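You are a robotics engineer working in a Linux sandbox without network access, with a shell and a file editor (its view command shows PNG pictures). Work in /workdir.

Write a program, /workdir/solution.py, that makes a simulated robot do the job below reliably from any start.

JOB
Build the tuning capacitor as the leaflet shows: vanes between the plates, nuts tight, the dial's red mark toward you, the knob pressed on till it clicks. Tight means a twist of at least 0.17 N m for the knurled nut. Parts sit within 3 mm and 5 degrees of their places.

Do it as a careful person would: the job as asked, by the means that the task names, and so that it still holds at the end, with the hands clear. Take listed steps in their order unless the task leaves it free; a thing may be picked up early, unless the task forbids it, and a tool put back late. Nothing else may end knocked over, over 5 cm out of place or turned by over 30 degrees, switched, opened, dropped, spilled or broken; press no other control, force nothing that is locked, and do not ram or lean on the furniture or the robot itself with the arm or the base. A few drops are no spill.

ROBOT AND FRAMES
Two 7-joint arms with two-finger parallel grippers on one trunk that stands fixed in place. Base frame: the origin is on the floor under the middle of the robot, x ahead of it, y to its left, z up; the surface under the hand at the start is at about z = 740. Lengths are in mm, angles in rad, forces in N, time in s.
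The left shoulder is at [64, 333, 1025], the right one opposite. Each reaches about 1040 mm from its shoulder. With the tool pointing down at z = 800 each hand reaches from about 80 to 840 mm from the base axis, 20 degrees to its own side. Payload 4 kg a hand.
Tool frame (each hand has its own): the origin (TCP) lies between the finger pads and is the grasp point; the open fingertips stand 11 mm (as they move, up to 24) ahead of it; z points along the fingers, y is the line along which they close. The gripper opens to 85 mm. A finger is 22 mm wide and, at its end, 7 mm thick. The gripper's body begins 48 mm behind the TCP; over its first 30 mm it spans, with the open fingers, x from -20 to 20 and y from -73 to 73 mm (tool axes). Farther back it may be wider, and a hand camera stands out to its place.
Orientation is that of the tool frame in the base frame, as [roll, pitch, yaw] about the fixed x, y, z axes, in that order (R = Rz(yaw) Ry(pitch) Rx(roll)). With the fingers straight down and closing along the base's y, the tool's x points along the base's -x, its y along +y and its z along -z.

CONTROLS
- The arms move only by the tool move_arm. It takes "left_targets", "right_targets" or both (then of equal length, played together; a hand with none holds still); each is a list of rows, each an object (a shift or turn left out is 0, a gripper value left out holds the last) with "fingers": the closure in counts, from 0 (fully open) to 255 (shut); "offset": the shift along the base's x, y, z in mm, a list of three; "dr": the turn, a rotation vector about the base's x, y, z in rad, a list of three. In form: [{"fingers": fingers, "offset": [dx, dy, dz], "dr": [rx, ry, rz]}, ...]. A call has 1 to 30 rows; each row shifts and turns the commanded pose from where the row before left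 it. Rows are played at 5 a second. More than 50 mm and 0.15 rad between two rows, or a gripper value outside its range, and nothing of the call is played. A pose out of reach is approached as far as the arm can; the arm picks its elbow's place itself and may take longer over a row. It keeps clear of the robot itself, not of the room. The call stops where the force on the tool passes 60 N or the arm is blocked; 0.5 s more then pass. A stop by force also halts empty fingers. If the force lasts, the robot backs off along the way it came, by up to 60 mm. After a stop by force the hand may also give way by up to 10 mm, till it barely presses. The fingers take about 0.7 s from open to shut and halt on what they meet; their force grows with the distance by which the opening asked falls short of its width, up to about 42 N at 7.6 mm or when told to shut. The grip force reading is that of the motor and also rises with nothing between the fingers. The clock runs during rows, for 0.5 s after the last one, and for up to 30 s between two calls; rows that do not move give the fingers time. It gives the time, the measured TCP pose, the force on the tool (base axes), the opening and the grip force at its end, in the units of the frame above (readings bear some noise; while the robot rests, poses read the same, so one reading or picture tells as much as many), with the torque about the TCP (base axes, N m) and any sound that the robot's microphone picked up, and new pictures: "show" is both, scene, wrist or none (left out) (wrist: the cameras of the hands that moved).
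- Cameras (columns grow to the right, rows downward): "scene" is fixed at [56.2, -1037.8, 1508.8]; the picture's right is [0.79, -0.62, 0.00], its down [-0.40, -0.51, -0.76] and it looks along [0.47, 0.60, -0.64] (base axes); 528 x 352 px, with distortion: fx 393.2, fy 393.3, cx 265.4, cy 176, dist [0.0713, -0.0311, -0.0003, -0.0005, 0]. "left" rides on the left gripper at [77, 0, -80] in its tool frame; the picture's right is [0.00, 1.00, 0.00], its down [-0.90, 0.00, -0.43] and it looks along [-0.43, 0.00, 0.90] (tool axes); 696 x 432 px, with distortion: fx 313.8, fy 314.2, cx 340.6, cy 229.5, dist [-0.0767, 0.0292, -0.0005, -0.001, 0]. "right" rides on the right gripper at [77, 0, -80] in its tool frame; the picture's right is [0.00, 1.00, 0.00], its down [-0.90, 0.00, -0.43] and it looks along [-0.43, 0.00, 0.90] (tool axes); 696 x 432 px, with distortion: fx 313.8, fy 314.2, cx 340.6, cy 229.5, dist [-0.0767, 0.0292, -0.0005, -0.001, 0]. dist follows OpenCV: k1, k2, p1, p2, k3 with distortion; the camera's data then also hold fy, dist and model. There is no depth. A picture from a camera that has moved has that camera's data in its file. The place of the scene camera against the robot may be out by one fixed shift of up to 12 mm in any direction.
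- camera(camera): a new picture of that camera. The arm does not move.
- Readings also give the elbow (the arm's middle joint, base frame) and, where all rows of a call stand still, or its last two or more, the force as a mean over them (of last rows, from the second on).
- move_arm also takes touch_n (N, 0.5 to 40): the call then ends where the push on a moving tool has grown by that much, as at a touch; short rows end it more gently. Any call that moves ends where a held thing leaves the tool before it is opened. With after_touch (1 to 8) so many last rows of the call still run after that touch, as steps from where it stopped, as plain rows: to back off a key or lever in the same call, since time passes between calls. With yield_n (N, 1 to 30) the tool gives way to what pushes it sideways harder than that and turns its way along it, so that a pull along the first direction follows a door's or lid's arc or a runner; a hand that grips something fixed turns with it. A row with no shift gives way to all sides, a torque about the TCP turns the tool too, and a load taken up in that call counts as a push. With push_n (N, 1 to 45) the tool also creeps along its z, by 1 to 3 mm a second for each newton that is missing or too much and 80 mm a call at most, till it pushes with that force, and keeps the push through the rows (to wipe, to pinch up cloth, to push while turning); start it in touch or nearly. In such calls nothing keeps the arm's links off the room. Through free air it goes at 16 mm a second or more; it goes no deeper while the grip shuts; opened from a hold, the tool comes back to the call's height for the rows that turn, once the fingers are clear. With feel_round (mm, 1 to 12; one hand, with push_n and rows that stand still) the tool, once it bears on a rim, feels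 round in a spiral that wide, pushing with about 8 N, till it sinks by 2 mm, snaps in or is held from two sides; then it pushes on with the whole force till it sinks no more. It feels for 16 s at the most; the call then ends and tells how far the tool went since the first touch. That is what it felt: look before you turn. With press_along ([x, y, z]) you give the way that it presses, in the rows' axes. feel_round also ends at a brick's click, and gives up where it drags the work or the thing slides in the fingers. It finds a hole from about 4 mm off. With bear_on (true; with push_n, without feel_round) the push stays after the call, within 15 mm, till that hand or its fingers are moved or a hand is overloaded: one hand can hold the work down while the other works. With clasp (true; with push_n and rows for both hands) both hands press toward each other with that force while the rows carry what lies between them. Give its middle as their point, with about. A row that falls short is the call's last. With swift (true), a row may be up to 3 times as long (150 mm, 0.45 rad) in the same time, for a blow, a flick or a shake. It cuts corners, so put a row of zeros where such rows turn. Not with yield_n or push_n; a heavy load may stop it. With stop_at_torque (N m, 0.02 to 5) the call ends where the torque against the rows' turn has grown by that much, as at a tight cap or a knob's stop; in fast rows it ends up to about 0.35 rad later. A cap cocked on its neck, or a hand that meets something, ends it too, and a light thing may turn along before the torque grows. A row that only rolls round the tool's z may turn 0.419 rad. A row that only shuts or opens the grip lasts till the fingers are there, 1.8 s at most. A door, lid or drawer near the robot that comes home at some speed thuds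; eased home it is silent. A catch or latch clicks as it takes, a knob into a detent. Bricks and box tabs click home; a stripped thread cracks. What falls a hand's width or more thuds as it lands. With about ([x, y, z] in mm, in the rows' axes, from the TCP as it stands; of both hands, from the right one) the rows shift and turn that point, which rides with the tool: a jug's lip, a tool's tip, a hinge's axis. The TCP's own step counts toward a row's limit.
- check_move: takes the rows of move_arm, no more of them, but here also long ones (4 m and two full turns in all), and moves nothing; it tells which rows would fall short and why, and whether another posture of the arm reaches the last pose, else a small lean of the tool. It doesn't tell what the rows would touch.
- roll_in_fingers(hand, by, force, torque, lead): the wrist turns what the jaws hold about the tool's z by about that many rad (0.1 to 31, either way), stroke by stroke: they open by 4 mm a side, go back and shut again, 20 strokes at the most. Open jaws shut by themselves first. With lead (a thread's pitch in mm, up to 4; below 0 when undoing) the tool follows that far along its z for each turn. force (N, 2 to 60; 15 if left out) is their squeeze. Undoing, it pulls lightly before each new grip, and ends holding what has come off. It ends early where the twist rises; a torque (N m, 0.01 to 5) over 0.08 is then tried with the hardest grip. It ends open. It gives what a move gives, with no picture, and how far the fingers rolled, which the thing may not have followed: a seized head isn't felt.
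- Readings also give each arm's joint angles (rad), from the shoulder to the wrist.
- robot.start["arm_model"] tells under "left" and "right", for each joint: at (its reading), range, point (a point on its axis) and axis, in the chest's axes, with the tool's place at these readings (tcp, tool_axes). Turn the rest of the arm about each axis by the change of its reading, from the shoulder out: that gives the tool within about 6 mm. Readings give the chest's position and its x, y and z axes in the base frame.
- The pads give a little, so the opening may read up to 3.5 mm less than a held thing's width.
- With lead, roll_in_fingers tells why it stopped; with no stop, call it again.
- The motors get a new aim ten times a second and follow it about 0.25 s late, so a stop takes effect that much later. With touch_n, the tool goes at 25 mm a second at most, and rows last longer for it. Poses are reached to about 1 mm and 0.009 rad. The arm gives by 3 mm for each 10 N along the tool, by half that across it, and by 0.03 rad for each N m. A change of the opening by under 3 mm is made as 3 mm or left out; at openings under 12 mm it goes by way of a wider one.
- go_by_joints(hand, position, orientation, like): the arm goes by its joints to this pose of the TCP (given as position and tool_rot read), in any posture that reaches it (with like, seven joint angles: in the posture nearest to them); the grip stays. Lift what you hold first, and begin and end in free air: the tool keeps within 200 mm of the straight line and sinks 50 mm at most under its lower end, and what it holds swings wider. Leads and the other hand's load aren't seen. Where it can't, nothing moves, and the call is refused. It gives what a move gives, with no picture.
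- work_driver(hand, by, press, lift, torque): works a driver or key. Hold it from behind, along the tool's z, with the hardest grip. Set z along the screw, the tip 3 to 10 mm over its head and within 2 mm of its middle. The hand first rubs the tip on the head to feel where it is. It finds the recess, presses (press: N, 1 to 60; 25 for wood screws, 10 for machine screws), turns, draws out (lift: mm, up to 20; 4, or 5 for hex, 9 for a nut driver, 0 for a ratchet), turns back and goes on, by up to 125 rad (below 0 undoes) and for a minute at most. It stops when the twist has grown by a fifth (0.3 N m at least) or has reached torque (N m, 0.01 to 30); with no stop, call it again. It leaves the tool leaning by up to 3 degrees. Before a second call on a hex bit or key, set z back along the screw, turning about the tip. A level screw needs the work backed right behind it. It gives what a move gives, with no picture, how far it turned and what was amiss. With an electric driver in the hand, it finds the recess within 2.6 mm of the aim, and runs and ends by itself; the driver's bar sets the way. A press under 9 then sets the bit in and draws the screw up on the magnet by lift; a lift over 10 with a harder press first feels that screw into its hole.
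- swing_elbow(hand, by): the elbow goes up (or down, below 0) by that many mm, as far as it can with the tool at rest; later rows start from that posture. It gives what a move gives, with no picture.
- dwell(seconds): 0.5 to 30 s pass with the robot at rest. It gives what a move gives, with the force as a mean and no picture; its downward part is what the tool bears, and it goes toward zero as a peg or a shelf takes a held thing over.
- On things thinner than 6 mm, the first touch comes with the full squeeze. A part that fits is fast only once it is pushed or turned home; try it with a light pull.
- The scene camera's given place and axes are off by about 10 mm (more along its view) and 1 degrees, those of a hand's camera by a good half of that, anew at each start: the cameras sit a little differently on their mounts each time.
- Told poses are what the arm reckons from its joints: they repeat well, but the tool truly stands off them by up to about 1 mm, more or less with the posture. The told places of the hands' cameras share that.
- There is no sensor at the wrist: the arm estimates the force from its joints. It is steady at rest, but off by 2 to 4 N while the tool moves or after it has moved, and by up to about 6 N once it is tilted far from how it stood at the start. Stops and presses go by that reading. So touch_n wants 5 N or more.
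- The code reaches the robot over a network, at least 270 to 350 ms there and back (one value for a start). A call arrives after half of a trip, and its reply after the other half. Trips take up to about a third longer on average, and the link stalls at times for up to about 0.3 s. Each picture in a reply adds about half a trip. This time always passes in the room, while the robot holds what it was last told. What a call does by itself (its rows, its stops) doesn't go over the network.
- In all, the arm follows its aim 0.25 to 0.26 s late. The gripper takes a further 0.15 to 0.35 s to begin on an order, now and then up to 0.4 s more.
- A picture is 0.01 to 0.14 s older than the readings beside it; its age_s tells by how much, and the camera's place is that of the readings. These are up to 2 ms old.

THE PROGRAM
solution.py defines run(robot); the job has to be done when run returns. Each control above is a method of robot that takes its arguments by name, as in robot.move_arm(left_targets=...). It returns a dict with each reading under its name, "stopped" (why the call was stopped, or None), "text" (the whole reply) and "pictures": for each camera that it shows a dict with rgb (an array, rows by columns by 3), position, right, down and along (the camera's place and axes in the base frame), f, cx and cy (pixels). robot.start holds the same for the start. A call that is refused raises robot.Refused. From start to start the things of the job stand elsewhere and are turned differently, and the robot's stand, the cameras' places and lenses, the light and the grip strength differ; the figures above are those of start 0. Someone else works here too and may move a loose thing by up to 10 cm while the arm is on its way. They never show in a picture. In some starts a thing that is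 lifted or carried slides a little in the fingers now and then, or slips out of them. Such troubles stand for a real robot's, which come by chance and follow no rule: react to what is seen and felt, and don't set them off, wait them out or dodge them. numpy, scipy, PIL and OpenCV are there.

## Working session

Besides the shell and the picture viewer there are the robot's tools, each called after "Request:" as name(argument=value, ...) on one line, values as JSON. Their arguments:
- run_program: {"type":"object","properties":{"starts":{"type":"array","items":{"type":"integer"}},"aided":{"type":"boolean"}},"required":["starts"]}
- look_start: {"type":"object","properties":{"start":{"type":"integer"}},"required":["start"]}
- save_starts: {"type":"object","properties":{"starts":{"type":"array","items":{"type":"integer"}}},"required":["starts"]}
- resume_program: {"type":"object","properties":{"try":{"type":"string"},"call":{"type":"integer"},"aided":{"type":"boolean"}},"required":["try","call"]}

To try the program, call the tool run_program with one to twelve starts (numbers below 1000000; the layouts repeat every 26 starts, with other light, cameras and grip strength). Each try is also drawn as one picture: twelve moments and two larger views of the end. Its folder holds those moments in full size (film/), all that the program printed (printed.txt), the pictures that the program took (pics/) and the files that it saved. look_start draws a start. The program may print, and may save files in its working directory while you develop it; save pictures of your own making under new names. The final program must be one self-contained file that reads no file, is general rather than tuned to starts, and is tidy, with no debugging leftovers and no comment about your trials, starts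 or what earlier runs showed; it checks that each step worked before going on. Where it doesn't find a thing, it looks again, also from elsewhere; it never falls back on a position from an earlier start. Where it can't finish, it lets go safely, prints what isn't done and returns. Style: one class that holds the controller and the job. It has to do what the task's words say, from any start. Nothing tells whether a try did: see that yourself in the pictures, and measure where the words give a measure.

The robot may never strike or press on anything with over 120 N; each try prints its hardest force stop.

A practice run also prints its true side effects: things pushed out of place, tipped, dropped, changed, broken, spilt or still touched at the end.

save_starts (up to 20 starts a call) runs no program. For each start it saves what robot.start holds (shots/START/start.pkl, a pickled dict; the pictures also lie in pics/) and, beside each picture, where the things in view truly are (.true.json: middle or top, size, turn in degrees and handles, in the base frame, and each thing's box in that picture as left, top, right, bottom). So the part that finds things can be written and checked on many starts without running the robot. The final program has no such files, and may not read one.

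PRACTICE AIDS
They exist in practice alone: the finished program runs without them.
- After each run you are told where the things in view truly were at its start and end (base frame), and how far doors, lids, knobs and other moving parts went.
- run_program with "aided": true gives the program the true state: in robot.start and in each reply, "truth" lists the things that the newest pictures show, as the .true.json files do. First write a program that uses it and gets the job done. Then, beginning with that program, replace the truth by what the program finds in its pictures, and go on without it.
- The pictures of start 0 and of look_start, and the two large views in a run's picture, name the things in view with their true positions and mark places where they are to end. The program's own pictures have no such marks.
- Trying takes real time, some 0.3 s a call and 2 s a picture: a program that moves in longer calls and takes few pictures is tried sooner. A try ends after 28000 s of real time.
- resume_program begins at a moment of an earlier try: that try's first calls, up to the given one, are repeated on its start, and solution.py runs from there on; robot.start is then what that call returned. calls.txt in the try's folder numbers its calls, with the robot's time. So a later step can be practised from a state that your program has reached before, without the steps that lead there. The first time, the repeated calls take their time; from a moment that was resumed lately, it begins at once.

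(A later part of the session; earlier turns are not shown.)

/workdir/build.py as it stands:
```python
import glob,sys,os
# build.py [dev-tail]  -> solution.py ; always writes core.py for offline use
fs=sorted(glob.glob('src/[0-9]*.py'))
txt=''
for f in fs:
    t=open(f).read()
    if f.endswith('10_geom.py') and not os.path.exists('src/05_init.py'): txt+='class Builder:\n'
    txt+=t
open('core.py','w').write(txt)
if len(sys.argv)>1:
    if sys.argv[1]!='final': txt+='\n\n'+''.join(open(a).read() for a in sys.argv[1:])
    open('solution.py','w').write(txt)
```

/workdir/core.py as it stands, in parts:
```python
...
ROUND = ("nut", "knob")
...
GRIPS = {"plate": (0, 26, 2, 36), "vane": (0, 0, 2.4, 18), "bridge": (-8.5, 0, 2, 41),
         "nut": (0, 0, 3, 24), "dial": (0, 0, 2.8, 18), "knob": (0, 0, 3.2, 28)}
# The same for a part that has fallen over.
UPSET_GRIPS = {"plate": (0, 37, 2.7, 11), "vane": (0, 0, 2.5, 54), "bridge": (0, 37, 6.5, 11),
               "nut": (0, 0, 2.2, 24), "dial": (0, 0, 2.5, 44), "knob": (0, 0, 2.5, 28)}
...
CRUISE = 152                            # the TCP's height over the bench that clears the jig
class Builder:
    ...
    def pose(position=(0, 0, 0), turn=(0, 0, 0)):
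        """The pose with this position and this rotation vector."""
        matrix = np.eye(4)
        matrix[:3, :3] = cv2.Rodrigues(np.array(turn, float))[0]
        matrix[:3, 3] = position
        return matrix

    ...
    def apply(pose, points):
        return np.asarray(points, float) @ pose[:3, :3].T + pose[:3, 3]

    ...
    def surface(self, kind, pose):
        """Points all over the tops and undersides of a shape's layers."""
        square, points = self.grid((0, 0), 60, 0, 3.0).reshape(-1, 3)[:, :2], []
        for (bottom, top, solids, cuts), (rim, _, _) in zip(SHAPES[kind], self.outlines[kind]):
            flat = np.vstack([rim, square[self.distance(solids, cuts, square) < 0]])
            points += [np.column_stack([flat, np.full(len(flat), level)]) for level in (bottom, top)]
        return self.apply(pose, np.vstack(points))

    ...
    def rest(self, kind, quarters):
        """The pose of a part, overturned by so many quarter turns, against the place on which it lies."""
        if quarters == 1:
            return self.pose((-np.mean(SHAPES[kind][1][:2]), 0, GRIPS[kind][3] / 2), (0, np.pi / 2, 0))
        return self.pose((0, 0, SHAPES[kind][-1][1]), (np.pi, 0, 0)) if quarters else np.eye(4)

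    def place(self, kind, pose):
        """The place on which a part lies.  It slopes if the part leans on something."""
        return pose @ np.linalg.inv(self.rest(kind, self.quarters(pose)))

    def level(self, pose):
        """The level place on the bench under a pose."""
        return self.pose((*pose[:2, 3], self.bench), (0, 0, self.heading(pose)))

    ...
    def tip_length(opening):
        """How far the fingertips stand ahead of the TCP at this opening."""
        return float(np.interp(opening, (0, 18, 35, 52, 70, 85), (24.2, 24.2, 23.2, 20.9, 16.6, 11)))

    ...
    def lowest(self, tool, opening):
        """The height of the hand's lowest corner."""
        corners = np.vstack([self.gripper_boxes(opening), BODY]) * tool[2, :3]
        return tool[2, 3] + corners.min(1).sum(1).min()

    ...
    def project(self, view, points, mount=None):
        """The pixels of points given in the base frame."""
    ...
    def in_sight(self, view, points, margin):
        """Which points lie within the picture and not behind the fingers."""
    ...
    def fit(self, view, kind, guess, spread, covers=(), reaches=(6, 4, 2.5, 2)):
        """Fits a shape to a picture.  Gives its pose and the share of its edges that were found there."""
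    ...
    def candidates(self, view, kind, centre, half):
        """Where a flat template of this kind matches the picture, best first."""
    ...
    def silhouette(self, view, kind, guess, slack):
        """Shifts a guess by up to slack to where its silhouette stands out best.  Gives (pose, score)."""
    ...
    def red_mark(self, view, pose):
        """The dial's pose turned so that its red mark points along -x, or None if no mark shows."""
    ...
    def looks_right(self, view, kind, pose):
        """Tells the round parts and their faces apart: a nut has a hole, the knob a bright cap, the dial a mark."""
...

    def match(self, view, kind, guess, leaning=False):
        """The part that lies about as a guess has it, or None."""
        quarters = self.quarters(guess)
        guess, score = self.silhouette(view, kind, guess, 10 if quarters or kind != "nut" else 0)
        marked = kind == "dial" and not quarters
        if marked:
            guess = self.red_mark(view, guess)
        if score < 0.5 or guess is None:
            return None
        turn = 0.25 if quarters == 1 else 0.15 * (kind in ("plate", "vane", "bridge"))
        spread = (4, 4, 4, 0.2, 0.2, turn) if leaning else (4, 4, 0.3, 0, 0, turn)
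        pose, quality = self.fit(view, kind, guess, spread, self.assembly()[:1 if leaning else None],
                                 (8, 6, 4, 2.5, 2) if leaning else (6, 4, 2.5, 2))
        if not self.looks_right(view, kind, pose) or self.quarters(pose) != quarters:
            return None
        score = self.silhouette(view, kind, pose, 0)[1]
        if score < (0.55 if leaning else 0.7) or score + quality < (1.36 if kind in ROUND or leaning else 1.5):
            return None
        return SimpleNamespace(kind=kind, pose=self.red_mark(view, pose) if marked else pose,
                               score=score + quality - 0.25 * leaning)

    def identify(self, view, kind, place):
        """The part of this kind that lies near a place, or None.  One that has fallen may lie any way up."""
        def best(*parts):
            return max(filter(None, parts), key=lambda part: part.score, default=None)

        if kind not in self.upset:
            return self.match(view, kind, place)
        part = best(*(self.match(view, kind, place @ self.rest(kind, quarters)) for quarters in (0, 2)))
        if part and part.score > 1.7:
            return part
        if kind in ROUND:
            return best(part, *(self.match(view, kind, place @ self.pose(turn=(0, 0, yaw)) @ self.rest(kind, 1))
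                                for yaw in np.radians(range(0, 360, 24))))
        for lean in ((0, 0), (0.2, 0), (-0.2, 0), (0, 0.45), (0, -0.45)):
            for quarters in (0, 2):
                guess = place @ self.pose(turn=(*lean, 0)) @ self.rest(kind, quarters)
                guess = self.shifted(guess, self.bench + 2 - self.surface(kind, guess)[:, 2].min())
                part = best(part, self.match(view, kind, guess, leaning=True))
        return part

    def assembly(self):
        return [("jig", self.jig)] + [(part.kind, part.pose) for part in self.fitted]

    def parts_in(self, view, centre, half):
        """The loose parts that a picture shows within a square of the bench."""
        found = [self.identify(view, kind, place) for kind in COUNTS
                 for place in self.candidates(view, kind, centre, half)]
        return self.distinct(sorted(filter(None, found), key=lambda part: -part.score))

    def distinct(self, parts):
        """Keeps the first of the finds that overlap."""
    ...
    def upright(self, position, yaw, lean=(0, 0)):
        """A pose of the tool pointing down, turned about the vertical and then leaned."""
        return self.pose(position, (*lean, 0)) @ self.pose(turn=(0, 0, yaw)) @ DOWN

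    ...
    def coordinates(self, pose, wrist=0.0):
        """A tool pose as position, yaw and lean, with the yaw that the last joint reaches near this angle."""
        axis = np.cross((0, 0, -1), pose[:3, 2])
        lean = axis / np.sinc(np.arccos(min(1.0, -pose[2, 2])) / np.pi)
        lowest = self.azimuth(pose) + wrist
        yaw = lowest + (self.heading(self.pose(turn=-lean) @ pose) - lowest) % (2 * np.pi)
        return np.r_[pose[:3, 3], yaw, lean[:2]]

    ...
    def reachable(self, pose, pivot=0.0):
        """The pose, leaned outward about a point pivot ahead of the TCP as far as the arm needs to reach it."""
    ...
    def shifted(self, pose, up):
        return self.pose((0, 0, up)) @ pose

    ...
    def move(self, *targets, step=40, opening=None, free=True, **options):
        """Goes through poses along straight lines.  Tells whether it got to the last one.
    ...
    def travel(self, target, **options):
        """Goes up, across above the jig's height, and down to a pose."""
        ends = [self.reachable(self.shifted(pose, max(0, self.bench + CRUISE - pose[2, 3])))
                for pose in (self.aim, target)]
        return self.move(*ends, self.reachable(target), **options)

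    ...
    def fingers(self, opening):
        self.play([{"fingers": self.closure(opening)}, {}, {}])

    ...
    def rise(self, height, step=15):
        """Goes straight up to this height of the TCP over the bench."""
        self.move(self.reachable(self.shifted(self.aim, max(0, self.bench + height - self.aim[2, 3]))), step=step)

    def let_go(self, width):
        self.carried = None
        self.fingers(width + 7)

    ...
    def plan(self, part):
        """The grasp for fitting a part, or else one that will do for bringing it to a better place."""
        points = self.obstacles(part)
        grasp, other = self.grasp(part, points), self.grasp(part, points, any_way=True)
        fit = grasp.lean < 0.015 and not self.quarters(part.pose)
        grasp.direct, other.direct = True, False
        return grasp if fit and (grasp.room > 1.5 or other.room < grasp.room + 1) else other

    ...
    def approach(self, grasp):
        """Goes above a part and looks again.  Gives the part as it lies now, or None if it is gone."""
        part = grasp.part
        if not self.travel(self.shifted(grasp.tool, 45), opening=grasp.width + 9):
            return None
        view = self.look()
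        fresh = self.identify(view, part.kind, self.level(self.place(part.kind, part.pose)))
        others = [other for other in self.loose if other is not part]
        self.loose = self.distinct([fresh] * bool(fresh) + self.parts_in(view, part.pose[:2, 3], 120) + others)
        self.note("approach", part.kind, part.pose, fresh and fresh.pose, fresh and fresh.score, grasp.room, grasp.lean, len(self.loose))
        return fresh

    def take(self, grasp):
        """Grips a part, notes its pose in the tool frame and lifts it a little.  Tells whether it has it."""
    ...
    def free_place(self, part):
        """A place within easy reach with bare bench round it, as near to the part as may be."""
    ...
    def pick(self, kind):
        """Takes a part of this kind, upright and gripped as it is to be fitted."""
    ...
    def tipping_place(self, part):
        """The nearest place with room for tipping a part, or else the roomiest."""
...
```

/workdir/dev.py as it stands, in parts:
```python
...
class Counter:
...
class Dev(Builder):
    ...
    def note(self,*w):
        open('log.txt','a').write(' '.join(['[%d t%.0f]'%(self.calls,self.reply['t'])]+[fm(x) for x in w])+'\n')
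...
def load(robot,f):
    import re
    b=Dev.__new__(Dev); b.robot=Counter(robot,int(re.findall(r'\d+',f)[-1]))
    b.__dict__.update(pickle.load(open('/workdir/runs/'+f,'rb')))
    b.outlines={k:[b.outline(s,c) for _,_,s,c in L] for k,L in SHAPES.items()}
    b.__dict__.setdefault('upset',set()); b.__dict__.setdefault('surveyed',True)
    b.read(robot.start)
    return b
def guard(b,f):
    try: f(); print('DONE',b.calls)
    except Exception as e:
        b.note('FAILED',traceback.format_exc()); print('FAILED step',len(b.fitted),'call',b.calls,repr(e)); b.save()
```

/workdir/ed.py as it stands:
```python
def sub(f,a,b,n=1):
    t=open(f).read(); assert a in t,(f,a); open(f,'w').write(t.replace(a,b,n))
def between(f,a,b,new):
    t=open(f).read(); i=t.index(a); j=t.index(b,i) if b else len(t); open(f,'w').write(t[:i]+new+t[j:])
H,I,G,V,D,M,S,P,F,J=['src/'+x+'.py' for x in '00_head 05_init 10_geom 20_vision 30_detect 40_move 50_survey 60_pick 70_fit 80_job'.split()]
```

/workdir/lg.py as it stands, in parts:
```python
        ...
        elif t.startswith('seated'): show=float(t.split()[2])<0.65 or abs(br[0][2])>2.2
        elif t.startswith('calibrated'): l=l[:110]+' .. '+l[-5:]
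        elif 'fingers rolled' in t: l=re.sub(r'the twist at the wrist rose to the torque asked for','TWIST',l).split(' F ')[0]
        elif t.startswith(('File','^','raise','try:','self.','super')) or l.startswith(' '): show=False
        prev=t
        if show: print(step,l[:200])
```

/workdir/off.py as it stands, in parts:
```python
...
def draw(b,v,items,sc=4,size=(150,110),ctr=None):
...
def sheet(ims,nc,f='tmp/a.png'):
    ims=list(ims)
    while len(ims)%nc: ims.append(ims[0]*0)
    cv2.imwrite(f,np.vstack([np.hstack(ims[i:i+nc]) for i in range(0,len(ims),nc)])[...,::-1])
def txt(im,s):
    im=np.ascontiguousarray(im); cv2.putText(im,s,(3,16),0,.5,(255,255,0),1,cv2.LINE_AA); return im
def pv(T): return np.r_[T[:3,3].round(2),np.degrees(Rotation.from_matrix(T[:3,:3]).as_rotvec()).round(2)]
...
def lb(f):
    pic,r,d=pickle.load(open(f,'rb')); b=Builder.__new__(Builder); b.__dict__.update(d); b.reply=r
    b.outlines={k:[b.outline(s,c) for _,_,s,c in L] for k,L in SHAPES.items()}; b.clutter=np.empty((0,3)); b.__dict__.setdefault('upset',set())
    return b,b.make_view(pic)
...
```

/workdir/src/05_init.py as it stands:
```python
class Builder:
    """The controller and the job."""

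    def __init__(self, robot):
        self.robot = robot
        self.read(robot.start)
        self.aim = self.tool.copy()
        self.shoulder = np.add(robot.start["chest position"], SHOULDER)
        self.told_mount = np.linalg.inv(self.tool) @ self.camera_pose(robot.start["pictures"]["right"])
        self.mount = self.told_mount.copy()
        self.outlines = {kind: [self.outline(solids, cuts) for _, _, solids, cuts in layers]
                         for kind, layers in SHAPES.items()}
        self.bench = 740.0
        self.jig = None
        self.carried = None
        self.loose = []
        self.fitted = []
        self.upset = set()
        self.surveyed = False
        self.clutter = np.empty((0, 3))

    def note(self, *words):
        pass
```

```bash
cd /workdir; cut -c1-230 runs/022_start6/log.txt | sed 's/\.00//g'
```

```text
[183 t390] survey 4 () 16 ((knob 1 1.78 [670.55 -742.88 739.74 0 -0 38.82]) (plate 2 1.77 [707.37 -324.90 739.74 0 0 172]) (nut 2 1.67 [403.88 -732.17 739.75 0 0 0]))
[185 t402] approach knob [662.87 -749.05 753.74 -30.38 86.23 30.38] [662.96 -749.72 753.70 -30.75 86.13 30.75] 1.69 27.14 0.03 16
[185 t402] tip over knob 1 [670.58 -743.48 739.70 -0 -0 39.30] -inf
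[189 t411] take knob [10.28 -0.24 12.06 -1.30 -89.71 1.27] 27.30 [-0.63 -0.01 0.46 -0.01 0.21 0.02]
[190 t412] tipping place 13.52 [394.65 -589.31 739.77 -0 -0 -112.45]
[193 t427] set down knob [394.65 -589.31 739.77 -0 -0 -112.45] [0.88 -0.40 0.28 0.06 -0.01 -0.30]
[197 t433] approach knob [398.41 -580.20 753.77 85.46 57.16 -85.46] [398.15 -579.43 753.69 85.04 57.53 -85.04] 1.69 28.50 0 16
[197 t433] tip over knob 1 [394.49 -588.58 739.69 -0 0 -111.84] 12.86
[203 t449] take knob [-9.20 -0.33 26.43 -163.90 -0.13 -74.36] 27.60 [-0.03 0.19 -0.40 0.02 0.06 -0.08]
[205 t452]    > stopped in row 5: the held thing left the tool; the commanded pose is now the measured one () F (-1.60 -1.20 1.90) w 0 at [391.50 -595.40 97.33]
[205 t452] LOST
[213 t489] survey 4 () 16 ((plate 2 1.81 [707.42 -325 739.69 0 0 172.11]) (nut 2 1.74 [404.09 -732.31 739.75 0 0 0]))
[215 t500] approach nut [404.09 -732.31 755.15 180 0 0] [404.12 -732.34 755.24 180 0 0] 1.73 34.40 0 16
[215 t500] tip over nut 2 [404.12 -732.34 739.84 0 0 0] -23.59
[219 t507] take nut [0.30 -0.72 10.16 0 -0.14 179.63] 23.90 [-0.38 0.64 0.09 -0.09 -0 0.37]
[220 t508] tipping place 10.23 [394.65 -559.31 739.77 -0 -0 -124.06]
[222 t529] set down nut [394.65 -559.31 739.77 -0 -0 -124.06] [-0.53 -1.05 -0.77 0.06 0 -0.13]
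[226 t536] approach nut [394.65 -559.31 755.17 84.42 -158.98 -0] [393.92 -559.54 755.24 84.42 -158.98 -0] 1.75 25.29 0 16
[226 t536] tip over nut 2 [393.92 -559.54 739.84 -0 -0 -124.06] 10.64
[232 t552] take nut [-1.44 0.14 16.85 -0.05 41.20 0.07] 23.90 [-0.40 -0.13 0.29 0.14 0.06 -0.08]
[235 t560] tipped [-0.14 0.15 -0.47 -0.04 -0.11 0.13] (0.42 1.09 0.77 1.79 0.03 0.82 -2.05) (405 -184.90 1216.80)
[240 t574] approach nut [399.93 -550.69 751.77 93.57 49.60 -93.57] [402.36 -543.45 751.88 93.62 49.55 -93.62] 1.53 26.13 0 16
[240 t574] AFTER nut 1
[242 t579] approach nut [402.36 -543.45 751.88 93.62 49.55 -93.62] [390.15 -561.47 751.85 -43.70 82.09 43.70] 1.40 27.48 0 16
[242 t579] tip over nut 1 [396.12 -552.59 739.85 -0 -0 56.06] -11.90
[244 t588] approach nut [390.15 -561.47 751.85 -43.70 82.09 43.70] None None 27.36 0 15
[246 t597] approach plate [707.42 -325 748.69 12.38 179.57 0] [707.39 -325.56 748.54 12.42 179.57 0] 1.68 25.97 0 15
[246 t597] tip over plate 2 [707.39 -325.56 739.54 0 -0 172.08] -inf
[250 t609] take plate [-0.38 -37.66 17.60 0.18 0.14 -179.76] 13.90 [0.47 0.43 -0.16 -0.09 0.23 -0.24]
[251 t610] tipping place 6.49 [394.65 -559.31 739.77 0 0 70.94]
[253 t638]    > stopped in row 19: TOUCH () F (-1 2.60 5.20) w 0 at [358.60 -547.60 38.93]
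[253 t638] LOST
[273 t740] survey 10 (plate nut) 15 ((knob 1 1.48 [360.66 -552.91 739.78 0 -0 -107.89]))
```

View /workdir/runs/022_start6/film.png

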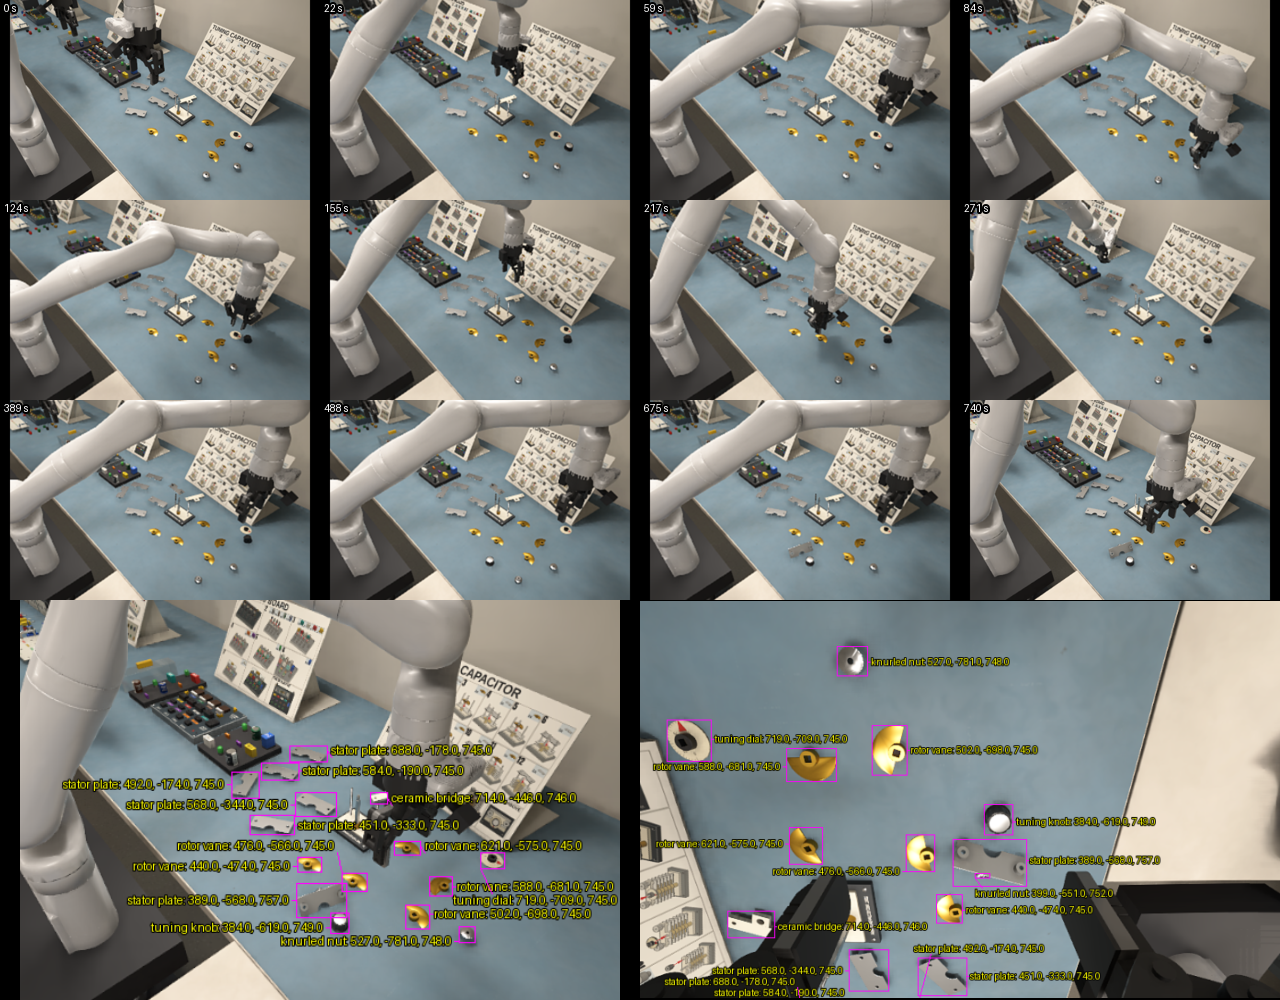

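```bash
cd /workdir && cat > t17.py <<'E'
from off import *
import sys
ims=[]
def show(f,k,c,yaw):
    b,v=lb('runs/'+f+'.pkl'); pl=b.pose((*c,b.bench),(0,0,np.radians(yaw)))
    for y in (0,np.pi):
        g=pl@b.pose(turn=(0,0,y))@b.rest(k,1); g,s=b.silhouette(v,k,g,10); p,q=b.fit(v,k,g,(4,4,.3,0,0,.25)); s=b.silhouette(v,k,p,0)[1]
        d=np.linalg.norm((v.tool@b.mount)[:2,3]-c); near=(v.tool@b.mount)[2,3]<960
        ims.append(txt(draw(b,v,[(k,p)],sc=3.5 if near else 7,size=(80,80) if near else (40,40)),'%s s%.2f q%.2f'%(f[-4:],s,q)))
    ims.append(txt(cv2.resize(cv2.getRectSubPix(np.clip(v.warmth*600+100,0,255).astype(np.uint8),(80,80) if near else (40,40),tuple(map(float,b.project(v,b.apply(p,(0,0,8)))))),(280,280))[::-1,::-1,None].repeat(3,2),'warmth'))
show('022_start6/v240','nut',(398,-552),-124)
show('022_start6/v242','nut',(398,-552),-124)
show('022_start6/v244','nut',(398,-552),-124)
show('022_start6/v197','knob',(394,-588),-112)
sheet(ims,6)
E
python3 t17.py
```

```text
(no output)
```

View /workdir/tmp/a.png

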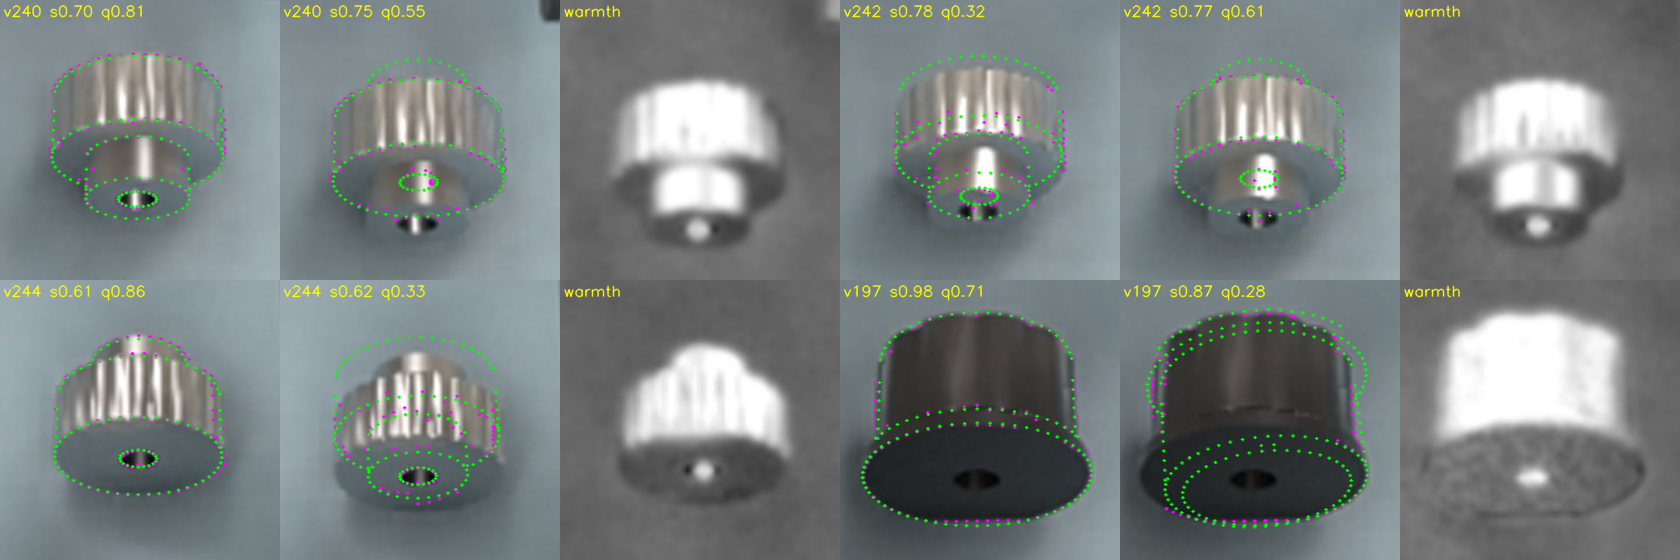

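```bash
cd /workdir && python3 - <<'E'
from ed import *
between(D,"    def match(self","    def assembly",'''    def match(self, view, kind, guess, leaning=False):
        """The part that lies about as a guess has it, or None.  A nut mirrors the bench, so its silhouette tells less."""
        quarters = self.quarters(guess)
        guess, score = self.silhouette(view, kind, guess, 10 if quarters or kind != "nut" else 0)
        marked = kind == "dial" and not quarters
        if marked:
            guess = self.red_mark(view, guess)
        if score < 0.5 or guess is None:
            return None
        turn = 0.25 if quarters == 1 else 0.15 * (kind in ("plate", "vane", "bridge"))
        spread = (4, 4, 4, 0.2, 0.2, turn) if leaning else (4, 4, 0.3, 0, 0, turn)
        reaches = (8, 6, 4, 2.5, 2) if leaning else (6, 4, 2.5, 2)
        pose, quality = max((self.fit(view, kind, guess @ self.pose((0, 0, shift)), spread, self.assembly(), reaches)
                             for shift in ((-2.5, 0, 2.5) if quarters == 1 else (0,))), key=lambda fit: fit[1])
        if not self.looks_right(view, kind, pose) or self.quarters(pose) != quarters:
            return None
        score = self.silhouette(view, kind, pose, 0)[1]
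        if (score < (0.55 if leaning or quarters == 1 else 0.7)
                or score + quality < (1.36 if kind in ROUND or leaning else 1.5)):
            return None
        return SimpleNamespace(kind=kind, pose=self.red_mark(view, pose) if marked else pose,
                               score=score + quality - 0.25 * leaning)

    def identify(self, view, kind, place):
        """The part of this kind that lies near a place, or None.  One that has fallen may lie any way up."""
        def best(*parts):
            return max(filter(None, parts), key=lambda part: part.score, default=None)

        if kind not in self.upset:
            return self.match(view, kind, place)
        part = best(*(self.match(view, kind, place @ self.rest(kind, quarters)) for quarters in (0, 2)))
        if part and part.score > 1.7:
            return part
        if kind in ROUND:
            return best(part, *(self.match(view, kind, place @ self.pose(turn=(0, 0, yaw)) @ self.rest(kind, 1))
                                for yaw in np.radians(range(0, 360, 24))))
        for lean in ((0, 0), (0.2, 0), (-0.2, 0), (0, 0.45), (0, -0.45)):
            for quarters in (0, 2):
                guess = place @ self.pose(turn=(*lean, 0)) @ self.rest(kind, quarters)
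                guess = self.shifted(guess, self.bench + 2 - self.surface(kind, guess)[:, 2].min())
                part = best(part, self.match(view, kind, guess, leaning=True))
        return part

''')
sub(H,'"plate": (0, 37, 2.7, 11)','"plate": (0, 37, 2.7, 14)')
sub(H,'"bridge": (0, 37, 6.5, 11)','"bridge": (0, 37, 6.5, 13)')
sub(P,'''        self.loose = self.distinct([fresh] * bool(fresh) + self.parts_in(view, part.pose[:2, 3], 120) + others)
''','''        self.loose = self.distinct([fresh] * bool(fresh) + self.parts_in(view, part.pose[:2, 3], 120) + others)
        if len(self.loose) <= len(others):
            self.clutter = np.vstack([self.clutter, self.surface(part.kind, part.pose)])
''')
E
python3 build.py; cat > t18.py <<'E'
from off import *
import time
from multiprocessing import Pool
cv2.setNumThreads(1)
def one(a):
    f,k,c=a; b,v=lb(f); b.upset={k}; t0=time.time()
    cc=np.array([*c,750.]); cam=(v.tool@b.mount)[:3,3]; d=cc-cam; ang=np.degrees(np.arccos(-d[2]/np.linalg.norm(d)))
    if ang>48 or not b.in_sight(v,cc[None]+np.array([[0,0,0],[12,0,0],[-12,0,0],[0,12,0],[0,-12,0]]),3).all(): return None
    C=b.candidates(v,k,np.array(c)+(3,2),14); F=sorted(filter(None,[b.identify(v,k,p) for p in C]),key=lambda p:-p.score)
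    return '%s %s ang %d cand %d %.1fs %s'%(f[5:-4],k,ang,len(C),time.time()-t0,[(b.quarters(p.pose),round(p.score,2),pv(b.place(k,p.pose)).round(0).tolist()) for p in F[:1]])
if __name__=='__main__':
    J=[('runs/022_start6/v%d.pkl'%i,'nut',(398,-552)) for i in (240,242,244)]
    for d,k,c in (('019_start2','nut',(510,-578)),('019_start5','nut',(429,-792)),('019_start6','knob',(670,-744))):
        J+=[(f,k,c) for f in sorted(glob.glob('runs/'+d+'/v*.pkl'))[-10:]]
    J+=[(f,'plate',(389,-568)) for f in sorted(glob.glob('runs/022_start6/v*.pkl'))[-10:]]
    for r in Pool(2).imap(one,J):
        if r: print(r)
E
python3 t18.py
```

```text
022_start6/v240 nut ang 26 cand 1 0.8s [(1, 1.53, [396.0, -552.0, 740.0, -0.0, -0.0, -124.0])]
022_start6/v242 nut ang 28 cand 1 0.8s [(1, 1.56, [396.0, -552.0, 740.0, -0.0, 0.0, -124.0])]
022_start6/v244 nut ang 29 cand 1 0.7s [(1, 1.5, [396.0, -553.0, 740.0, 0.0, 0.0, -124.0])]
019_start2/v161 nut ang 17 cand 0 0.0s []
019_start2/v163 nut ang 42 cand 1 0.4s []
019_start2/v167 nut ang 30 cand 1 0.9s []
019_start2/v173 nut ang 23 cand 0 0.0s []
019_start5/v166 nut ang 27 cand 1 0.8s [(1, 1.62, [429.0, -794.0, 740.0, 0.0, 0.0, -84.0])]
019_start5/v168 nut ang 34 cand 1 0.8s [(1, 1.45, [429.0, -794.0, 740.0, 0.0, 0.0, -83.0])]
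019_start5/v178 nut ang 4 cand 1 0.8s [(1, 1.76, [430.0, -794.0, 740.0, 0.0, 0.0, -82.0])]
019_start6/v163 knob ang 24 cand 1 0.9s [(1, 1.81, [670.0, -743.0, 740.0, 0.0, -0.0, 39.0])]
019_start6/v165 knob ang 28 cand 1 0.9s [(1, 1.73, [670.0, -744.0, 740.0, 0.0, -0.0, 40.0])]
019_start6/v175 knob ang 39 cand 1 1.0s [(1, 1.77, [670.0, -743.0, 740.0, -0.0, 0.0, 40.0])]
022_start6/v259 plate ang 36 cand 1 0.6s [(2, 1.16, [386.0, -562.0, 748.0, 28.0, -41.0, 73.0])]
022_start6/v265 plate ang 38 cand 0 0.1s []
022_start6/v271 plate ang 9 cand 1 0.6s []
022_start6/v273 plate ang 35 cand 1 0.6s [(0, 1.33, [391.0, -555.0, 746.0, 40.0, -47.0, 66.0])]
```

```bash
cd /workdir && cat > t19.py <<'E'
from off import *
ims=[]
for i in (259,265,271,273):
    b,v=lb('runs/022_start6/v%d.pkl'%i); k='plate'; b.upset={k}
    c=b.project(v,np.array([389,-568,757.]))
    F=sorted(filter(None,[b.identify(v,k,p) for p in b.candidates(v,k,np.array([389,-568]),30)]),key=lambda p:-p.score)
    ims.append(draw(b,v,[(k,p.pose) for p in F[:1]],sc=2.7,size=(130,130),ctr=c))
sheet(ims,4)
E
python3 t19.py
```

```text
(no output)
```

View /workdir/tmp/a.png

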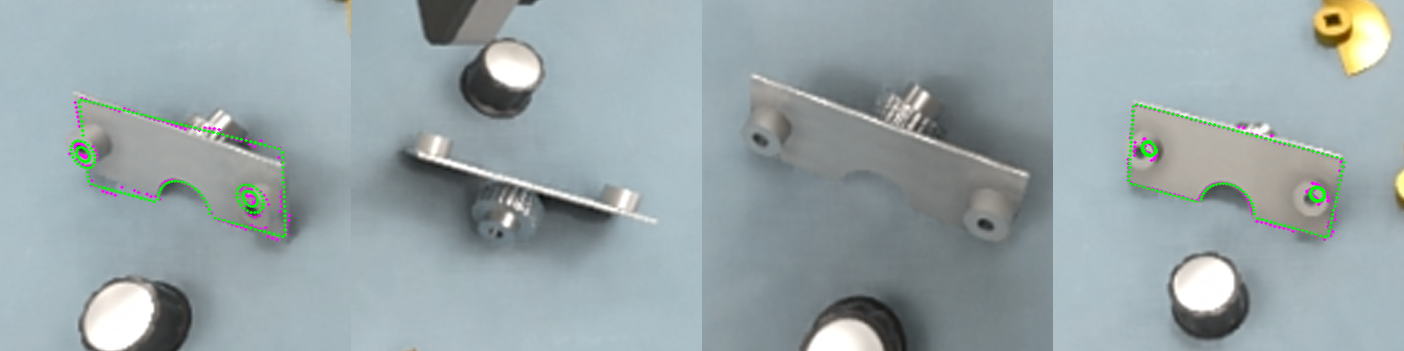

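```bash
cd /workdir && cat > tail_f.py <<'E'
class Flip(Dev):
    def flip(self,kind):
        inv=np.linalg.inv
        g=self.pick(kind); part=g.part; x,y,tip,width=GRIPS[kind]
        if kind in ROUND:
            part.pose=self.tool@g.held; pl=self.free_place(part); a=self.reply['t']*7
            T=self.upright((*pl[:2,3],self.bench+110),self.coordinates(self.tool)[3],(.6*np.cos(a),.6*np.sin(a)))
            self.travel(self.reachable(T)); self.carried=None; self.fingers(85); self.rise(CRUISE); return
        fake=SimpleNamespace(kind='plate',pose=self.level(self.tool)@self.rest('plate',2))
        frame=self.tipping_place(fake); place=frame@self.pose(turn=(0,0,np.pi/2))
        tool=place@inv(g.held); self.travel(self.shifted(tool,30)); self.move(self.shifted(tool,.3),step=3,touch_n=12); self.let_go(width); self.rise(70)
        part.pose=place; self.loose.append(part)
        part=self.approach(self.plan(part)); place=part.pose; frame=place@self.pose(turn=(0,0,-np.pi/2))
        gp=self.apply(inv(frame)@place,(x,-26 if kind in('plate','bridge') else 0,0))
        if kind=='bridge': gp[1]=1; width=22
        tool=frame@self.pose((gp[0]+2,gp[1],tip),(0,.72,0))@self.upright((0,0,0),np.pi)@self.pose((-11,0,-self.tip_length(width)))
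        turn=frame@self.pose(turn=(0,-.72-1.22,0))@inv(frame)
        low=min(self.surface(kind,turn@place)[:,2].min(),self.lowest(turn@tool,width)-1.5); leave=self.shifted(turn@tool,self.bench-low)
        g=SimpleNamespace(part=part,pose=place,tool=tool,width=width)
        self.travel(self.shifted(tool,50),opening=width+9)
        if self.take(g):
            self.move(self.shifted(tool,110),self.shifted(leave,50),self.shifted(leave,15)); self.move(leave,step=2,touch_n=8); self.let_go(width+4)
            self.move(self.pose(-70*frame[:3,0])@self.aim,step=6)
        self.rise(CRUISE)
    def fit_part(self,kind,seat):
        n=len(self.fitted); h=int(abs(self.robot.start['right_position'][1])*10)%2
        if n in ((9,11,13,15) if h else (10,12,14,15)):
            try: self.flip(kind)
            except LookupError: pass
            self.note('FLIPPED',kind); self.upset.add(kind); self.surveyed=False
        super().fit_part(kind,seat)
def run(robot):
    b=Flip(Counter(robot))
    guard(b,b.build)
E
python3 - <<'E'
from ed import *
sub('lg.py',"        elif t.startswith('calibrated')","        elif t.startswith('survey'): show=not t.endswith('16 ()')\n        elif t.startswith('calibrated')")
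sub('lg.py',"        elif t.startswith('calibrated'): l=l[:110]+' .. '+l[-5:]","        elif t.startswith('calibrated'): show=float(t.split()[-1])>.4")
sub('lg.py',"elif 'fingers rolled' in t: l=","elif 'fingers rolled' in t and ('rose to' in t or t.lstrip().startswith('>  (')): show=False\n        elif 'fingers rolled' in t: l=")
sub('lg.py',"if show: print(step,l[:200])","if show: print(step,re.sub(r'(\\.\\d)\\d',r'\\1',l).replace('; the commanded pose is now the measured one','').replace('.0 ',' ').replace('.0]',']').replace('-0 ','0 ')[:190])")
E
python3 build.py dev.py tail_f.py; python3 -c "
import pickle
print([(s,int(abs(pickle.load(open(f'shots/{s}/start.pkl','rb'))['right_position'][1])*10)%2) for s in range(26)])"
```

```text
[(0, 1), (1, 1), (2, 0), (3, 1), (4, 1), (5, 1), (6, 0), (7, 1), (8, 1), (9, 1), (10, 0), (11, 1), (12, 0), (13, 1), (14, 1), (15, 0), (16, 0), (17, 0), (18, 0), (19, 1), (20, 1), (21, 1), (22, 0), (23, 1), (24, 0), (25, 1)]
```

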